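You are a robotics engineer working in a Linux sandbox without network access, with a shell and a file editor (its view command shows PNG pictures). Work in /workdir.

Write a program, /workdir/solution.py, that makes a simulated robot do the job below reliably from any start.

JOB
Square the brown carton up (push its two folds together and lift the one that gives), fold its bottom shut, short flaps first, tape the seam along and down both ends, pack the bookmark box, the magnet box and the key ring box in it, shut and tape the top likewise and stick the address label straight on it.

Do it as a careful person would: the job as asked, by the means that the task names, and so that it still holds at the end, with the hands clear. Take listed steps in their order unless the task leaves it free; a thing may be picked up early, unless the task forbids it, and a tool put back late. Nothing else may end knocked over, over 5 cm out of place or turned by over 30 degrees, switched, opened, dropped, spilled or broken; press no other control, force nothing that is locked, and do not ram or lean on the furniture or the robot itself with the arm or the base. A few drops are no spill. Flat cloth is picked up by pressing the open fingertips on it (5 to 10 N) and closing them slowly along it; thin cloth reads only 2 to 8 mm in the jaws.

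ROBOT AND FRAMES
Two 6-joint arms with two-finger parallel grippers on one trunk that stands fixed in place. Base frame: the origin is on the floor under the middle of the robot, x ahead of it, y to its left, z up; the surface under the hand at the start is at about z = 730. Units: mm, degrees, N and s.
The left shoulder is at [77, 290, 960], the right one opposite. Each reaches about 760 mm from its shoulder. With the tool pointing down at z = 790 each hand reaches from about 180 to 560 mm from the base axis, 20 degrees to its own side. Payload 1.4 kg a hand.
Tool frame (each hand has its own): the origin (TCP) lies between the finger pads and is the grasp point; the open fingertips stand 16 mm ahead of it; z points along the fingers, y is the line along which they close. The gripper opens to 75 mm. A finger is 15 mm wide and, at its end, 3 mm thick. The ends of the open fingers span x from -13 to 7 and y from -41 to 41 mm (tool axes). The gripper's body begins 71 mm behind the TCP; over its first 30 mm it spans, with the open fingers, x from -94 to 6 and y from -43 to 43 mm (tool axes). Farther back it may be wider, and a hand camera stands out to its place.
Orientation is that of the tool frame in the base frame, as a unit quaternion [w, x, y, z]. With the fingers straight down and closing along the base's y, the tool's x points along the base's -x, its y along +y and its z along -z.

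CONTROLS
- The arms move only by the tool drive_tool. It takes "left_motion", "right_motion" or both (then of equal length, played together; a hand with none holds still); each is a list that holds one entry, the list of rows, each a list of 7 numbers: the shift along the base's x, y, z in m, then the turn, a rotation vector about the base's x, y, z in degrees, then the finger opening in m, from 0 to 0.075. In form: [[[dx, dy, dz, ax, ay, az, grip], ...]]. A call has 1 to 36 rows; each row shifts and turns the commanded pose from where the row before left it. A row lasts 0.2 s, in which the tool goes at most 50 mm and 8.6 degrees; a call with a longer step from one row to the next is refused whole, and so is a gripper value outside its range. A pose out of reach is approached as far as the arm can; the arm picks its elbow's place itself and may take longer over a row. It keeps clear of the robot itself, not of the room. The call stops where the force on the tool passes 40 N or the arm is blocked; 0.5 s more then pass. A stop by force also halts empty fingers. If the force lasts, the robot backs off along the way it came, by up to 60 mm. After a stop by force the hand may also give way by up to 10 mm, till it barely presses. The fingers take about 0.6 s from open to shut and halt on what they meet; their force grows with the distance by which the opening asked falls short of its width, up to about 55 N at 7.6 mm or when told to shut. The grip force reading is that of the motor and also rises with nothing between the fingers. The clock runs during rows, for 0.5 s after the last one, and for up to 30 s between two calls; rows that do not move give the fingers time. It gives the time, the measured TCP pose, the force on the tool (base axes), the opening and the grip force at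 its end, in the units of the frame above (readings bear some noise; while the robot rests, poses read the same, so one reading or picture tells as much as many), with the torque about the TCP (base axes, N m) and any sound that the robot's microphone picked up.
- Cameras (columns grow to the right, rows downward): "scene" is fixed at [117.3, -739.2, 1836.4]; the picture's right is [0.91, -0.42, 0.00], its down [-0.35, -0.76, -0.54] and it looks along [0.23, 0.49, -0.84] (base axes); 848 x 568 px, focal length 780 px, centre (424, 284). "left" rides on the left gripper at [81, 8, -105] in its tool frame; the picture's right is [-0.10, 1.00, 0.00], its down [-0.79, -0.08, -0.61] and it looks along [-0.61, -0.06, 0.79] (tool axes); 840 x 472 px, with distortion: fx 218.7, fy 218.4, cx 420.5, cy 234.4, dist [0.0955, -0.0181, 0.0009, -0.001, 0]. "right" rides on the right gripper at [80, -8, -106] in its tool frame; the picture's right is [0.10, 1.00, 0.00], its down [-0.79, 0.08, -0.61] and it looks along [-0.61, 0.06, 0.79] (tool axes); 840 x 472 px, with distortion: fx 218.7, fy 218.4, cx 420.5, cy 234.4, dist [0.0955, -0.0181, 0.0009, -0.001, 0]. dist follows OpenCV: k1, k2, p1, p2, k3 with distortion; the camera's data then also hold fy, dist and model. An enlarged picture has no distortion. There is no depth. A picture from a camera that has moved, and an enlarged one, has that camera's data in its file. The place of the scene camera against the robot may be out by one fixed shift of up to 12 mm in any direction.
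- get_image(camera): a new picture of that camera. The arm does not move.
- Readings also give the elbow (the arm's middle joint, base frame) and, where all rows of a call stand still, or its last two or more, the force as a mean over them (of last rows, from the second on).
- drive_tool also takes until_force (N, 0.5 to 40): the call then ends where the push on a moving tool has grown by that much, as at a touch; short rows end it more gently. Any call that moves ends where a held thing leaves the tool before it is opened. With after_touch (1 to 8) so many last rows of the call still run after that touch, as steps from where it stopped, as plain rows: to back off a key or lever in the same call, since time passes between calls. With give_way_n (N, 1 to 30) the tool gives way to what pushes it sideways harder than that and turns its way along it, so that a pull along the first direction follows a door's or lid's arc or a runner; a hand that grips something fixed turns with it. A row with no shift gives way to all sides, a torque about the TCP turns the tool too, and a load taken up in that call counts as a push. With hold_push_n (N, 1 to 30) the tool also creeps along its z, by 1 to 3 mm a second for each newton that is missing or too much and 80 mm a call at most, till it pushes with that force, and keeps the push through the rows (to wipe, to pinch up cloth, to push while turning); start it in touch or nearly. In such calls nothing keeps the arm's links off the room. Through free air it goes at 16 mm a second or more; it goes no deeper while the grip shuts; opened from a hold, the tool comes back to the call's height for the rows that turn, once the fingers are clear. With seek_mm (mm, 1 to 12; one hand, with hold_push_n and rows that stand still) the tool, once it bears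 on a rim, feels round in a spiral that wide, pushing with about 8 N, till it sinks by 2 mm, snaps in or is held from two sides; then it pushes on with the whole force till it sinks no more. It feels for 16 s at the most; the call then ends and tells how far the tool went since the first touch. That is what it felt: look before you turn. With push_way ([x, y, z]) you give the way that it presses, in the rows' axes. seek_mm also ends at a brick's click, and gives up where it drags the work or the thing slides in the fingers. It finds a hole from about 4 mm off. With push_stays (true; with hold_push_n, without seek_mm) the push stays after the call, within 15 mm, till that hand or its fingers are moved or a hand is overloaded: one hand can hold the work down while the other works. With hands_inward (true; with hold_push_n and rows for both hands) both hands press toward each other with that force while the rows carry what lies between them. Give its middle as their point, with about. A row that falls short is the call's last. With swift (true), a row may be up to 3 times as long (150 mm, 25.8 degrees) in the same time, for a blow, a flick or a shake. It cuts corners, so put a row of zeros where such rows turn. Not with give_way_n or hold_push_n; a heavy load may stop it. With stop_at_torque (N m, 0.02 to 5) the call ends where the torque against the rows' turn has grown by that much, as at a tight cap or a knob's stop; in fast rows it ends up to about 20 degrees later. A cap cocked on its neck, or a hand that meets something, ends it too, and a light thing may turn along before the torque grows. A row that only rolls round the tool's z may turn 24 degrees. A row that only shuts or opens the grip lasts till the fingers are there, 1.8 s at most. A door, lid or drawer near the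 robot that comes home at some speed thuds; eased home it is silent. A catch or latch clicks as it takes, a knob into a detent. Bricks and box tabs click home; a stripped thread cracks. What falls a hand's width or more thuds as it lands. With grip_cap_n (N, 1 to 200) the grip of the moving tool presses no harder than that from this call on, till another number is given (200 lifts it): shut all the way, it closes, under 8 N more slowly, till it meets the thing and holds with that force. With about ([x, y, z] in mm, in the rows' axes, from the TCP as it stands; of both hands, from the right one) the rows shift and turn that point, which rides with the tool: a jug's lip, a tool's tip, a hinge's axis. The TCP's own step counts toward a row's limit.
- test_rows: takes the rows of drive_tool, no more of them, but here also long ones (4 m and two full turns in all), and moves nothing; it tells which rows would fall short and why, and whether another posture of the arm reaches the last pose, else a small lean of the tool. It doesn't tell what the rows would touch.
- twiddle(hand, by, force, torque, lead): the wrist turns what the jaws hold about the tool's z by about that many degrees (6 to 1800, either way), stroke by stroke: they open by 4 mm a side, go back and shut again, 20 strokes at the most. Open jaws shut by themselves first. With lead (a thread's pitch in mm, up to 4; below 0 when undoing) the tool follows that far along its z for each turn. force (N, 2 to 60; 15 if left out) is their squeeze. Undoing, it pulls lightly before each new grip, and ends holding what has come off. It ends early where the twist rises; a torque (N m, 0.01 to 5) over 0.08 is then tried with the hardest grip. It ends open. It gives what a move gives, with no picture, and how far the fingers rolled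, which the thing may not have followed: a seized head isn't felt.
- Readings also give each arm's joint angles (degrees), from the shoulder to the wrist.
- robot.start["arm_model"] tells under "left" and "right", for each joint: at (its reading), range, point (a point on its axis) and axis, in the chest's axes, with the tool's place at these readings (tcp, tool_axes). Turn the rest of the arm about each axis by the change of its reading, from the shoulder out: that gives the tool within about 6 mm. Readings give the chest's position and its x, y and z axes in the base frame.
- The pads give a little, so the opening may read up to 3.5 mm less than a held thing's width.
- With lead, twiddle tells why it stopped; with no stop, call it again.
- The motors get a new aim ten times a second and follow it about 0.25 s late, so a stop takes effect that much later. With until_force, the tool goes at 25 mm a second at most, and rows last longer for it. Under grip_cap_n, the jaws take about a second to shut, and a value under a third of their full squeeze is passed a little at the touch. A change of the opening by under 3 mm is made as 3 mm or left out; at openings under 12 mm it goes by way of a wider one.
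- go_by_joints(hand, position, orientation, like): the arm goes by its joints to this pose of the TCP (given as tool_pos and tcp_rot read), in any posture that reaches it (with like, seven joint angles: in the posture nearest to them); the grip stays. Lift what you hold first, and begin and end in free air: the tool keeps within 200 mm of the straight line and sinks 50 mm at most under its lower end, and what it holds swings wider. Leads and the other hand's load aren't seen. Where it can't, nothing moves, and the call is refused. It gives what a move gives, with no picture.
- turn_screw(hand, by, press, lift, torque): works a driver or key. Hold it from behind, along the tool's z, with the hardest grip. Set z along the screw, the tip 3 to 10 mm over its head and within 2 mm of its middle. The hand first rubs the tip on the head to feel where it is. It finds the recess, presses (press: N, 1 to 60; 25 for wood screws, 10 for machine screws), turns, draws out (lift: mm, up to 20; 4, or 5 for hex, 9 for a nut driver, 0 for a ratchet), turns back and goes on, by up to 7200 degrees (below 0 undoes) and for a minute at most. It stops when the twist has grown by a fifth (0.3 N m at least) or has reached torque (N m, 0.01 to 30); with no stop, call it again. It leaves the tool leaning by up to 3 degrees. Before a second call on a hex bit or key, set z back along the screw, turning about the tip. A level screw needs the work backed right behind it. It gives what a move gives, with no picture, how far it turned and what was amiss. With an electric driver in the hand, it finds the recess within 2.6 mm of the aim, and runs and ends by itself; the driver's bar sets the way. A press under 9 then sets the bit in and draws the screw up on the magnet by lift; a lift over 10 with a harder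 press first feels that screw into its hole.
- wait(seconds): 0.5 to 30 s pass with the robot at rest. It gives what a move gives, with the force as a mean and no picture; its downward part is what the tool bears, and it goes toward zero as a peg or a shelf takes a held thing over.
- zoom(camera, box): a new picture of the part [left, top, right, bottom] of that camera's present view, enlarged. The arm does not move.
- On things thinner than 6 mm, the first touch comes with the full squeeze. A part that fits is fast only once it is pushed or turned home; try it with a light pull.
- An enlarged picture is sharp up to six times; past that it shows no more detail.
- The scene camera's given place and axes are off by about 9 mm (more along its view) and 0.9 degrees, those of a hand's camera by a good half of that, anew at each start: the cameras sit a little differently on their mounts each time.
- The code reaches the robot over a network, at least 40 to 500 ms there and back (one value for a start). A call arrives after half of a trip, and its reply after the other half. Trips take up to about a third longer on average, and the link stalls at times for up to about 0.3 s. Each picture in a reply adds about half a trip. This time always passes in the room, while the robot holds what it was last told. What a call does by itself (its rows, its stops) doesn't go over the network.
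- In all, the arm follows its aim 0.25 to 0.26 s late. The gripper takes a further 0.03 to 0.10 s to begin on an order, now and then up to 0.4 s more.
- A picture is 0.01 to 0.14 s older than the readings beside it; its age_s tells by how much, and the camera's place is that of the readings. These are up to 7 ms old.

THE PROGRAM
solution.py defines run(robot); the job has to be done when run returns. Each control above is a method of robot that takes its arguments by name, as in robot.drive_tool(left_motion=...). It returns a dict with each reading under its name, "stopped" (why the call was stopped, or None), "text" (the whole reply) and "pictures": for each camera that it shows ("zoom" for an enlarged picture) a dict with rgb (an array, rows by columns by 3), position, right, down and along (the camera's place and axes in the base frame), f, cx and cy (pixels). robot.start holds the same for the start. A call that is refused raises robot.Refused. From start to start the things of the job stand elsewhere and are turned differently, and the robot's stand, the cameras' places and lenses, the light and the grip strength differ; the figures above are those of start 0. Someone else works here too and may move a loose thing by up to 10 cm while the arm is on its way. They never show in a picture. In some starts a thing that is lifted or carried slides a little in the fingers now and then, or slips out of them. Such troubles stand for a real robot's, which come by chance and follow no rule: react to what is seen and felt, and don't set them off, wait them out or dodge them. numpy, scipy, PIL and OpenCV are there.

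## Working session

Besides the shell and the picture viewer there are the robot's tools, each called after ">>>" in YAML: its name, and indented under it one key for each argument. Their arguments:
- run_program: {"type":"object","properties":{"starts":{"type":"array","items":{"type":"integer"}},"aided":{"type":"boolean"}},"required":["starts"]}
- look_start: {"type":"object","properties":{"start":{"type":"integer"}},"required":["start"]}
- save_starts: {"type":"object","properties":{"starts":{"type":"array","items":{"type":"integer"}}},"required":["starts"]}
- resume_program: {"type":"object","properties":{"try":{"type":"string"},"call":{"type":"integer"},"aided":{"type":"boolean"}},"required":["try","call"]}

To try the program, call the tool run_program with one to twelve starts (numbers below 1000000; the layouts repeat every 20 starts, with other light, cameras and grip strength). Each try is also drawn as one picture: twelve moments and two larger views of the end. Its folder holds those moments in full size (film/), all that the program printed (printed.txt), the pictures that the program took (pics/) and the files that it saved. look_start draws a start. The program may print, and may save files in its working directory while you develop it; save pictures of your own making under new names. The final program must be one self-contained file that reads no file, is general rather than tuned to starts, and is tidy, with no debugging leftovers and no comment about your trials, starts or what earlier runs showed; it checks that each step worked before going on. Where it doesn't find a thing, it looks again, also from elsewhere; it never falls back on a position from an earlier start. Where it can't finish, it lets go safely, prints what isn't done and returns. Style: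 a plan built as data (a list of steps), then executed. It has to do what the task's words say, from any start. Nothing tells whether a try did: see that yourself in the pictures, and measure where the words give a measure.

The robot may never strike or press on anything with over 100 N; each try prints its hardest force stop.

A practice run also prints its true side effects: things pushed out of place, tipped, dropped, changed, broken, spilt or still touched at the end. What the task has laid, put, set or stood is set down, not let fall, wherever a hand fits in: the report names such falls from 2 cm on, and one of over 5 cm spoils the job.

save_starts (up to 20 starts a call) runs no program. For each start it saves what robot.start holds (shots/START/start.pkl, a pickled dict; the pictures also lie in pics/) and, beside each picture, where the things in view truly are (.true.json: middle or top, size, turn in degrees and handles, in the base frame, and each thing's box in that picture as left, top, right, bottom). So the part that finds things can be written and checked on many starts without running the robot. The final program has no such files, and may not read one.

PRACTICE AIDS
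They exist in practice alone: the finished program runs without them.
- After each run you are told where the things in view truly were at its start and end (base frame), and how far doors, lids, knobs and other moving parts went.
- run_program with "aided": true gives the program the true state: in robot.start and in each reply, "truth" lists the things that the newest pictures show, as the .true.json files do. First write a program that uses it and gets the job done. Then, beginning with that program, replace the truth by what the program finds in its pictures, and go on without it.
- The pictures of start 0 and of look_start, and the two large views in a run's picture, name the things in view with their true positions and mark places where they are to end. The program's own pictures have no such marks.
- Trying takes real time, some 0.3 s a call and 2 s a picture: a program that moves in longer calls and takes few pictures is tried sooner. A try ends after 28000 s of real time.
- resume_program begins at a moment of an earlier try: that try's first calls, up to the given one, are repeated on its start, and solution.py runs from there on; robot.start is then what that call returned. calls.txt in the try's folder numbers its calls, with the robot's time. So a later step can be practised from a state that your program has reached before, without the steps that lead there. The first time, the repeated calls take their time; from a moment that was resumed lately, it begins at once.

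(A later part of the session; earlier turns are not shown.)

>>> run_program:
  starts: [2,6,7,12,13]
  aided: true

```text
start 2: the program ran to its end; ended at 1316 s after 723 calls; force stops 0; side effects: none; picture: runs/089_start2/film.png
truly, at the start (base frame, mm): brown carton middle [471.0, -127.0, 732.0], turned -101.0 degrees; bookmark box middle [405.0, 201.0, 742.0], turned -27.0 degrees; brown carton inside top [427.0, -119.0, 813.0], turned -101.0 degrees; magnet box middle [498.0, 89.0, 746.0], turned 7.0 degrees; key ring box middle [310.0, 8.0, 744.0], turned -177.0 degrees; address label middle [671.0, 44.0, 805.0], turned -61.0 degrees; chipboard gift tag middle [340.0, 590.0, 761.0], turned -7.0 degrees; kitchen scale tare button middle [365.0, 674.0, 779.0], slid to -0.0 (shut 0.0, open 2.0); chipboard gift tag middle [170.0, 590.0, 761.0], turned 6.0 degrees; brown carton front bottom flap middle [381.0, -110.0, 732.0], turned to 0.0 degrees (shut 90.0, open 0.0); brown carton left bottom flap middle [391.0, -81.0, 738.0], turned to 0.0 degrees (shut 90.0, open 0.0); brown carton back bottom flap middle [351.0, -267.0, 741.0], turned to 0.0 degrees (shut 90.0, open 0.0); brown carton left wall middle [476.0, -98.0, 738.0], turned to 2.0 degrees (shut 90.0, open 0.0); brown carton right bottom flap middle [350.0, -298.0, 735.0], turned to -0.0 degrees (shut 90.0, open 0.0); kitchen scale middle [310.0, 760.0, 769.0], turned 0.0 degrees; brown carton back wall middle [441.0, -284.0, 741.0], turned to 178.0 degrees (shut 90.0, open 0.0)
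truly, at the end (base frame, mm): brown carton middle [463.0, -82.0, 782.0], turned -59.0 degrees; bookmark box middle [376.0, -148.0, 749.0], turned 122.0 degrees; address label middle [671.0, 44.0, 805.0], turned -61.0 degrees; chipboard gift tag middle [170.0, 590.0, 761.0], turned 6.0 degrees; chipboard gift tag middle [340.0, 590.0, 761.0], turned -7.0 degrees; kitchen scale tare button middle [365.0, 674.0, 779.0], slid to -0.0 (shut 0.0, open 2.0); kitchen scale middle [310.0, 760.0, 769.0], turned 0.0 degrees; teal tape gun middle [461.0, -610.0, 759.0], turned 36.0 degrees; brown carton back top flap middle [350.0, -156.0, 861.0], turned to 46.0 degrees (shut 90.0, open 0.0); brown carton back wall middle [325.0, -171.0, 782.0], turned to 91.8 degrees (shut 90.0, open 0.0); brown carton right top flap middle [430.0, -188.0, 830.0], turned to 88.4 degrees (shut 90.0, open 0.0)
truly, parts that move: kitchen scale tare button slides from 0 (shut) to 2 (open) mm: -0 at the start, -0 to -0 on the way, -0 at the end; brown carton front bottom flap turns from 90 (shut) to 0 (open) degrees: 0 at the start, -1 to 90.2 on the way, 90 at the end; brown carton left bottom flap turns from 90 (shut) to 0 (open) degrees: 0 at the start, 0 to 127.6 on the way, 89.7 at the end; brown carton back bottom flap turns from 90 (shut) to 0 (open) degrees: 0 at the start, -7.9 to 90.3 on the way, 90 at the end; brown carton left wall turns from 90 (shut) to 0 (open) degrees: 2 at the start, 2 to 135 on the way, 88.2 at the end; brown carton right bottom flap turns from 90 (shut) to 0 (open) degrees: -0 at the start, -0.1 to 131.6 on the way, 89.7 at the end; brown carton back wall turns from 90 (shut) to 0 (open) degrees: 178 at the start, 45 to 178 on the way, 91.8 at the end; brown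 carton right wall turns from 90 (shut) to 0 (open) degrees: 2 at the start, 2 to 135 on the way, 88.2 at the end

start 6: the program ran to its end; ended at 1745 s after 923 calls; force stops 0; side effects: none; picture: runs/089_start6/film.png
truly, at the start (base frame, mm): brown carton middle [291.0, -191.0, 732.0], turned -95.0 degrees; bookmark box middle [311.0, 157.0, 742.0], turned -92.0 degrees; brown carton inside top [246.0, -187.0, 813.0], turned -95.0 degrees; magnet box middle [414.0, 61.0, 746.0], turned -60.0 degrees; key ring box middle [244.0, 4.0, 744.0], turned 1.0 degrees; address label middle [529.0, 66.0, 805.0], turned -96.0 degrees; chipboard gift tag middle [240.0, 590.0, 761.0], turned -7.0 degrees; brown carton left wall middle [294.0, -161.0, 738.0], turned to 2.0 degrees (shut 90.0, open 0.0); brown carton left bottom flap middle [207.0, -153.0, 738.0], turned to 0.0 degrees (shut 90.0, open 0.0); brown carton left top flap middle [381.0, -169.0, 738.0], turned to 0.0 degrees (shut 90.0, open 0.0); brown carton front bottom flap middle [200.0, -183.0, 732.0], turned to 0.0 degrees (shut 90.0, open 0.0); brown carton front top flap middle [382.0, -200.0, 732.0], turned to 0.0 degrees (shut 90.0, open 0.0); brown carton back wall middle [276.0, -350.0, 741.0], turned to 178.0 degrees (shut 90.0, open 0.0); brown carton back bottom flap middle [185.0, -342.0, 741.0], turned to 0.0 degrees (shut 90.0, open 0.0); brown carton back top flap middle [367.0, -359.0, 741.0], turned to 0.0 degrees (shut 90.0, open 0.0); kitchen scale middle [210.0, 760.0, 769.0], turned 0.0 degrees
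truly, at the end (base frame, mm): brown carton middle [463.0, -61.0, 782.0], turned -51.0 degrees; address label middle [432.0, -91.0, 835.0], turned -143.0 degrees; teal tape gun middle [478.0, -604.0, 759.0], turned 4.0 degrees; leaflet middle [631.0, -272.0, 863.0], turned -98.0 degrees; brown carton right wall middle [472.0, -202.0, 782.0], turned to 87.6 degrees (shut 90.0, open 0.0); brown carton right top flap middle [445.0, -171.0, 829.0], turned to 90.0 degrees (shut 90.0, open 0.0); brown carton back top flap middle [372.0, -143.0, 833.0], turned to 90.2 degrees (shut 90.0, open 0.0); brown carton back wall middle [340.0, -169.0, 782.0], turned to 92.4 degrees (shut 90.0, open 0.0)
truly, parts that move: brown carton left wall turns from 90 (shut) to 0 (open) degrees: 2 at the start, 2 to 135 on the way, 87.6 at the end; brown carton left bottom flap turns from 90 (shut) to 0 (open) degrees: 0 at the start, 0 to 127.9 on the way, 89.7 at the end; brown carton left top flap turns from 90 (shut) to 0 (open) degrees: 0 at the start, -1.2 to 127.5 on the way, 90 at the end; brown carton front bottom flap turns from 90 (shut) to 0 (open) degrees: 0 at the start, -0.6 to 90.3 on the way, 90 at the end; brown carton front top flap turns from 90 (shut) to 0 (open) degrees: 0 at the start, -2.1 to 90.3 on the way, 90.3 at the end; brown carton back wall turns from 90 (shut) to 0 (open) degrees: 178 at the start, 45 to 178 on the way, 92.4 at the end; brown carton back bottom flap turns from 90 (shut) to 0 (open) degrees: 0 at the start, -4.8 to 90.3 on the way, 90 at the end; brown carton back top flap turns from 90 (shut) to 0 (open) degrees: 0 at the start, -10 to 90.3 on the way, 90.2 at the end

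start 7: the program ran to its end; ended at 898 s after 500 calls; force stops 0; side effects: none; picture: runs/089_start7/film.png
truly, at the start (base frame, mm): brown carton middle [443.0, -89.0, 732.0], turned -87.0 degrees; bookmark box middle [459.0, 279.0, 742.0], turned 51.0 degrees; brown carton inside top [399.0, -92.0, 813.0], turned -87.0 degrees; magnet box middle [523.0, 127.0, 746.0], turned 24.0 degrees; key ring box middle [373.0, 126.0, 744.0], turned -145.0 degrees; address label middle [695.0, 114.0, 805.0], turned -94.0 degrees; brown carton left bottom flap middle [354.0, -64.0, 738.0], turned to 0.0 degrees (shut 90.0, open 0.0); brown carton front bottom flap middle [352.0, -94.0, 732.0], turned to 0.0 degrees (shut 90.0, open 0.0); brown carton left wall middle [441.0, -59.0, 738.0], turned to 2.0 degrees (shut 90.0, open 0.0); brown carton back bottom flap middle [361.0, -254.0, 741.0], turned to 0.0 degrees (shut 90.0, open 0.0); brown carton right bottom flap middle [367.0, -284.0, 735.0], turned to -0.0 degrees (shut 90.0, open 0.0); brown carton back wall middle [452.0, -249.0, 741.0], turned to 178.0 degrees (shut 90.0, open 0.0); brown carton left top flap middle [529.0, -54.0, 738.0], turned to 0.0 degrees (shut 90.0, open 0.0); brown carton front top flap middle [534.0, -84.0, 732.0], turned to 0.0 degrees (shut 90.0, open 0.0); brown carton right wall middle [454.0, -279.0, 735.0], turned to 2.0 degrees (shut 90.0, open 0.0); chipboard gift tag middle [170.0, 690.0, 761.0], turned 6.0 degrees
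truly, at the end (base frame, mm): brown carton middle [353.0, -164.0, 861.0], turned -44.0 degrees; bookmark box middle [459.0, 279.0, 742.0], turned 51.0 degrees; brown carton inside top [410.0, -105.0, 905.0], turned -44.0 degrees; magnet box middle [295.0, 306.0, 746.0], turned 0.0 degrees; key ring box middle [595.0, 320.0, 744.0], turned -179.0 degrees; address label middle [695.0, 114.0, 805.0], turned -94.0 degrees; chipboard gift tag middle [170.0, 690.0, 761.0], turned 6.0 degrees; chipboard gift tag middle [340.0, 690.0, 761.0], turned -7.0 degrees; teal tape gun middle [476.0, -591.0, 759.0], turned 34.0 degrees; brown carton front bottom flap middle [382.0, -135.0, 911.0], turned to 90.3 degrees (shut 90.0, open 0.0)
truly, parts that move: brown carton left bottom flap turns from 90 (shut) to 0 (open) degrees: 0 at the start, -0.3 to 127.7 on the way, 90 at the end; brown carton front bottom flap turns from 90 (shut) to 0 (open) degrees: 0 at the start, -0.5 to 90.3 on the way, 90.3 at the end; brown carton left wall turns from 90 (shut) to 0 (open) degrees: 2 at the start, 2 to 135 on the way, 87.6 at the end; brown carton back bottom flap turns from 90 (shut) to 0 (open) degrees: 0 at the start, -7.4 to 90.3 on the way, 90.3 at the end; brown carton right bottom flap turns from 90 (shut) to 0 (open) degrees: -0 at the start, -2.1 to 129.1 on the way, 90 at the end; brown carton back wall turns from 90 (shut) to 0 (open) degrees: 178 at the start, 45 to 178 on the way, 92.4 at the end; brown carton left top flap turns from 90 (shut) to 0 (open) degrees: 0 at the start, -0.9 to 0 on the way, -0.9 at the end; brown carton front top flap turns from 90 (shut) to 0 (open) degrees: 0 at the start, -0.7 to 7.9 on the way, 1.3 at the end

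start 12: the program ran to its end; ended at 737 s after 399 calls; force stops 0; side effects: none; picture: runs/089_start12/film.png
truly, at the start (base frame, mm): brown carton middle [460.0, -220.0, 732.0], turned -90.0 degrees; bookmark box middle [357.0, 6.0, 742.0], turned -96.0 degrees; brown carton inside top [415.0, -220.0, 813.0], turned -90.0 degrees; magnet box middle [558.0, -1.0, 746.0], turned 129.0 degrees; key ring box middle [564.0, 141.0, 744.0], turned -3.0 degrees; address label middle [708.0, 17.0, 805.0], turned -120.0 degrees; brown carton left bottom flap middle [372.0, -190.0, 738.0], turned to 0.0 degrees (shut 90.0, open 0.0); brown carton front bottom flap middle [368.0, -220.0, 732.0], turned to 0.0 degrees (shut 90.0, open 0.0); brown carton back bottom flap middle [368.0, -380.0, 741.0], turned to 0.0 degrees (shut 90.0, open 0.0); brown carton left wall middle [460.0, -190.0, 738.0], turned to 2.0 degrees (shut 90.0, open 0.0); chipboard gift tag middle [220.0, 540.0, 761.0], turned 6.0 degrees; brown carton right bottom flap middle [372.0, -410.0, 735.0], turned to -0.0 degrees (shut 90.0, open 0.0); chipboard gift tag middle [390.0, 540.0, 761.0], turned -7.0 degrees; brown carton back wall middle [459.0, -380.0, 741.0], turned to 178.0 degrees (shut 90.0, open 0.0); brown carton right wall middle [459.0, -410.0, 735.0], turned to 2.0 degrees (shut 90.0, open 0.0); brown carton left top flap middle [547.0, -190.0, 738.0], turned to 0.0 degrees (shut 90.0, open 0.0)
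truly, at the end (base frame, mm): brown carton middle [339.0, -176.0, 861.0], turned -47.0 degrees; address label middle [708.0, 17.0, 805.0], turned -120.0 degrees; brown carton front bottom flap middle [362.0, -154.0, 937.0], turned to 52.8 degrees (shut 90.0, open 0.0); brown carton right bottom flap middle [449.0, -173.0, 910.0], turned to 88.2 degrees (shut 90.0, open 0.0); brown carton right wall middle [476.0, -203.0, 861.0], turned to 88.8 degrees (shut 90.0, open 0.0); brown carton front top flap middle [340.0, -175.0, 770.0], turned to 1.9 degrees (shut 90.0, open 0.0)
truly, parts that move: brown carton left bottom flap turns from 90 (shut) to 0 (open) degrees: 0 at the start, -0.1 to 127.9 on the way, 88.2 at the end; brown carton front bottom flap turns from 90 (shut) to 0 (open) degrees: 0 at the start, -1.8 to 90.3 on the way, 52.8 at the end; brown carton back bottom flap turns from 90 (shut) to 0 (open) degrees: 0 at the start, -4.8 to 90.3 on the way, 52.9 at the end; brown carton left wall turns from 90 (shut) to 0 (open) degrees: 2 at the start, 2 to 135 on the way, 88.8 at the end; brown carton right bottom flap turns from 90 (shut) to 0 (open) degrees: -0 at the start, -1.2 to 128.9 on the way, 88.2 at the end; brown carton back wall turns from 90 (shut) to 0 (open) degrees: 178 at the start, 45 to 178 on the way, 91.2 at the end; brown carton right wall turns from 90 (shut) to 0 (open) degrees: 2 at the start, 2 to 135 on the way, 88.8 at the end; brown carton left top flap turns from 90 (shut) to 0 (open) degrees: 0 at the start, 0 to 0 on the way, -0 at the end

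start 13: the program ran to its end; ended at 544 s after 294 calls; force stops 0; side effects: none; picture: runs/089_start13/film.png
truly, at the start (base frame, mm): brown carton middle [468.0, -160.0, 732.0], turned -92.0 degrees; bookmark box middle [372.0, 143.0, 742.0], turned 117.0 degrees; brown carton inside top [423.0, -159.0, 813.0], turned -92.0 degrees; magnet box middle [497.0, 58.0, 746.0], turned -57.0 degrees; key ring box middle [341.0, -5.0, 744.0], turned -145.0 degrees; address label middle [607.0, 124.0, 805.0], turned -86.0 degrees; chipboard gift tag middle [340.0, 590.0, 761.0], turned -7.0 degrees; brown carton back bottom flap middle [371.0, -317.0, 741.0], turned to 0.0 degrees (shut 90.0, open 0.0); brown carton front bottom flap middle [377.0, -157.0, 732.0], turned to 0.0 degrees (shut 90.0, open 0.0); brown carton left bottom flap middle [382.0, -127.0, 738.0], turned to 0.0 degrees (shut 90.0, open 0.0); brown carton back wall middle [462.0, -320.0, 741.0], turned to 178.0 degrees (shut 90.0, open 0.0); kitchen scale tare button middle [365.0, 674.0, 779.0], slid to -0.0 (shut 0.0, open 2.0); brown carton left wall middle [469.0, -130.0, 738.0], turned to 2.0 degrees (shut 90.0, open 0.0); brown carton back top flap middle [554.0, -323.0, 741.0], turned to 0.0 degrees (shut 90.0, open 0.0); brown carton front top flap middle [559.0, -163.0, 732.0], turned to 0.0 degrees (shut 90.0, open 0.0); brown carton left top flap middle [556.0, -133.0, 738.0], turned to 0.0 degrees (shut 90.0, open 0.0)
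truly, at the end (base frame, mm): brown carton middle [297.0, -180.0, 861.0], turned -53.0 degrees; bookmark box middle [326.0, 220.0, 742.0], turned -180.0 degrees; brown carton inside top [362.0, -131.0, 906.0], turned -53.0 degrees; magnet box middle [492.0, 218.0, 746.0], turned 0.0 degrees; key ring box middle [280.0, 315.0, 774.0], turned -180.0 degrees; address label middle [607.0, 124.0, 805.0], turned -86.0 degrees; brown carton front bottom flap middle [313.0, -168.0, 947.0], turned to 29.8 degrees (shut 90.0, open 0.0); brown carton right bottom flap middle [407.0, -189.0, 909.0], turned to 88.6 degrees (shut 90.0, open 0.0); teal tape gun middle [449.0, -622.0, 759.0], turned 36.0 degrees; brown carton right wall middle [431.0, -222.0, 861.0], turned to 88.3 degrees (shut 90.0, open 0.0); brown carton front top flap middle [298.0, -179.0, 770.0], turned to 1.7 degrees (shut 90.0, open 0.0); brown carton right top flap middle [431.0, -222.0, 774.0], turned to -0.0 degrees (shut 90.0, open 0.0)
truly, parts that move: brown carton back bottom flap turns from 90 (shut) to 0 (open) degrees: 0 at the start, -5.5 to 90.3 on the way, 53 at the end; brown carton front bottom flap turns from 90 (shut) to 0 (open) degrees: 0 at the start, -1.5 to 37.8 on the way, 29.8 at the end; brown carton left bottom flap turns from 90 (shut) to 0 (open) degrees: 0 at the start, -0.1 to 129.6 on the way, 87.6 at the end; brown carton back wall turns from 90 (shut) to 0 (open) degrees: 178 at the start, 45 to 178 on the way, 91.7 at the end; kitchen scale tare button slides from 0 (shut) to 2 (open) mm: -0 at the start, -0 to -0 on the way, -0 at the end; brown carton left wall turns from 90 (shut) to 0 (open) degrees: 2 at the start, 2 to 135 on the way, 88.3 at the end; brown carton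 back top flap turns from 90 (shut) to 0 (open) degrees: 0 at the start, -4.3 to 2.6 on the way, -0 at the end; brown carton front top flap turns from 90 (shut) to 0 (open) degrees: 0 at the start, -0.1 to 4.3 on the way, 1.7 at the end
```

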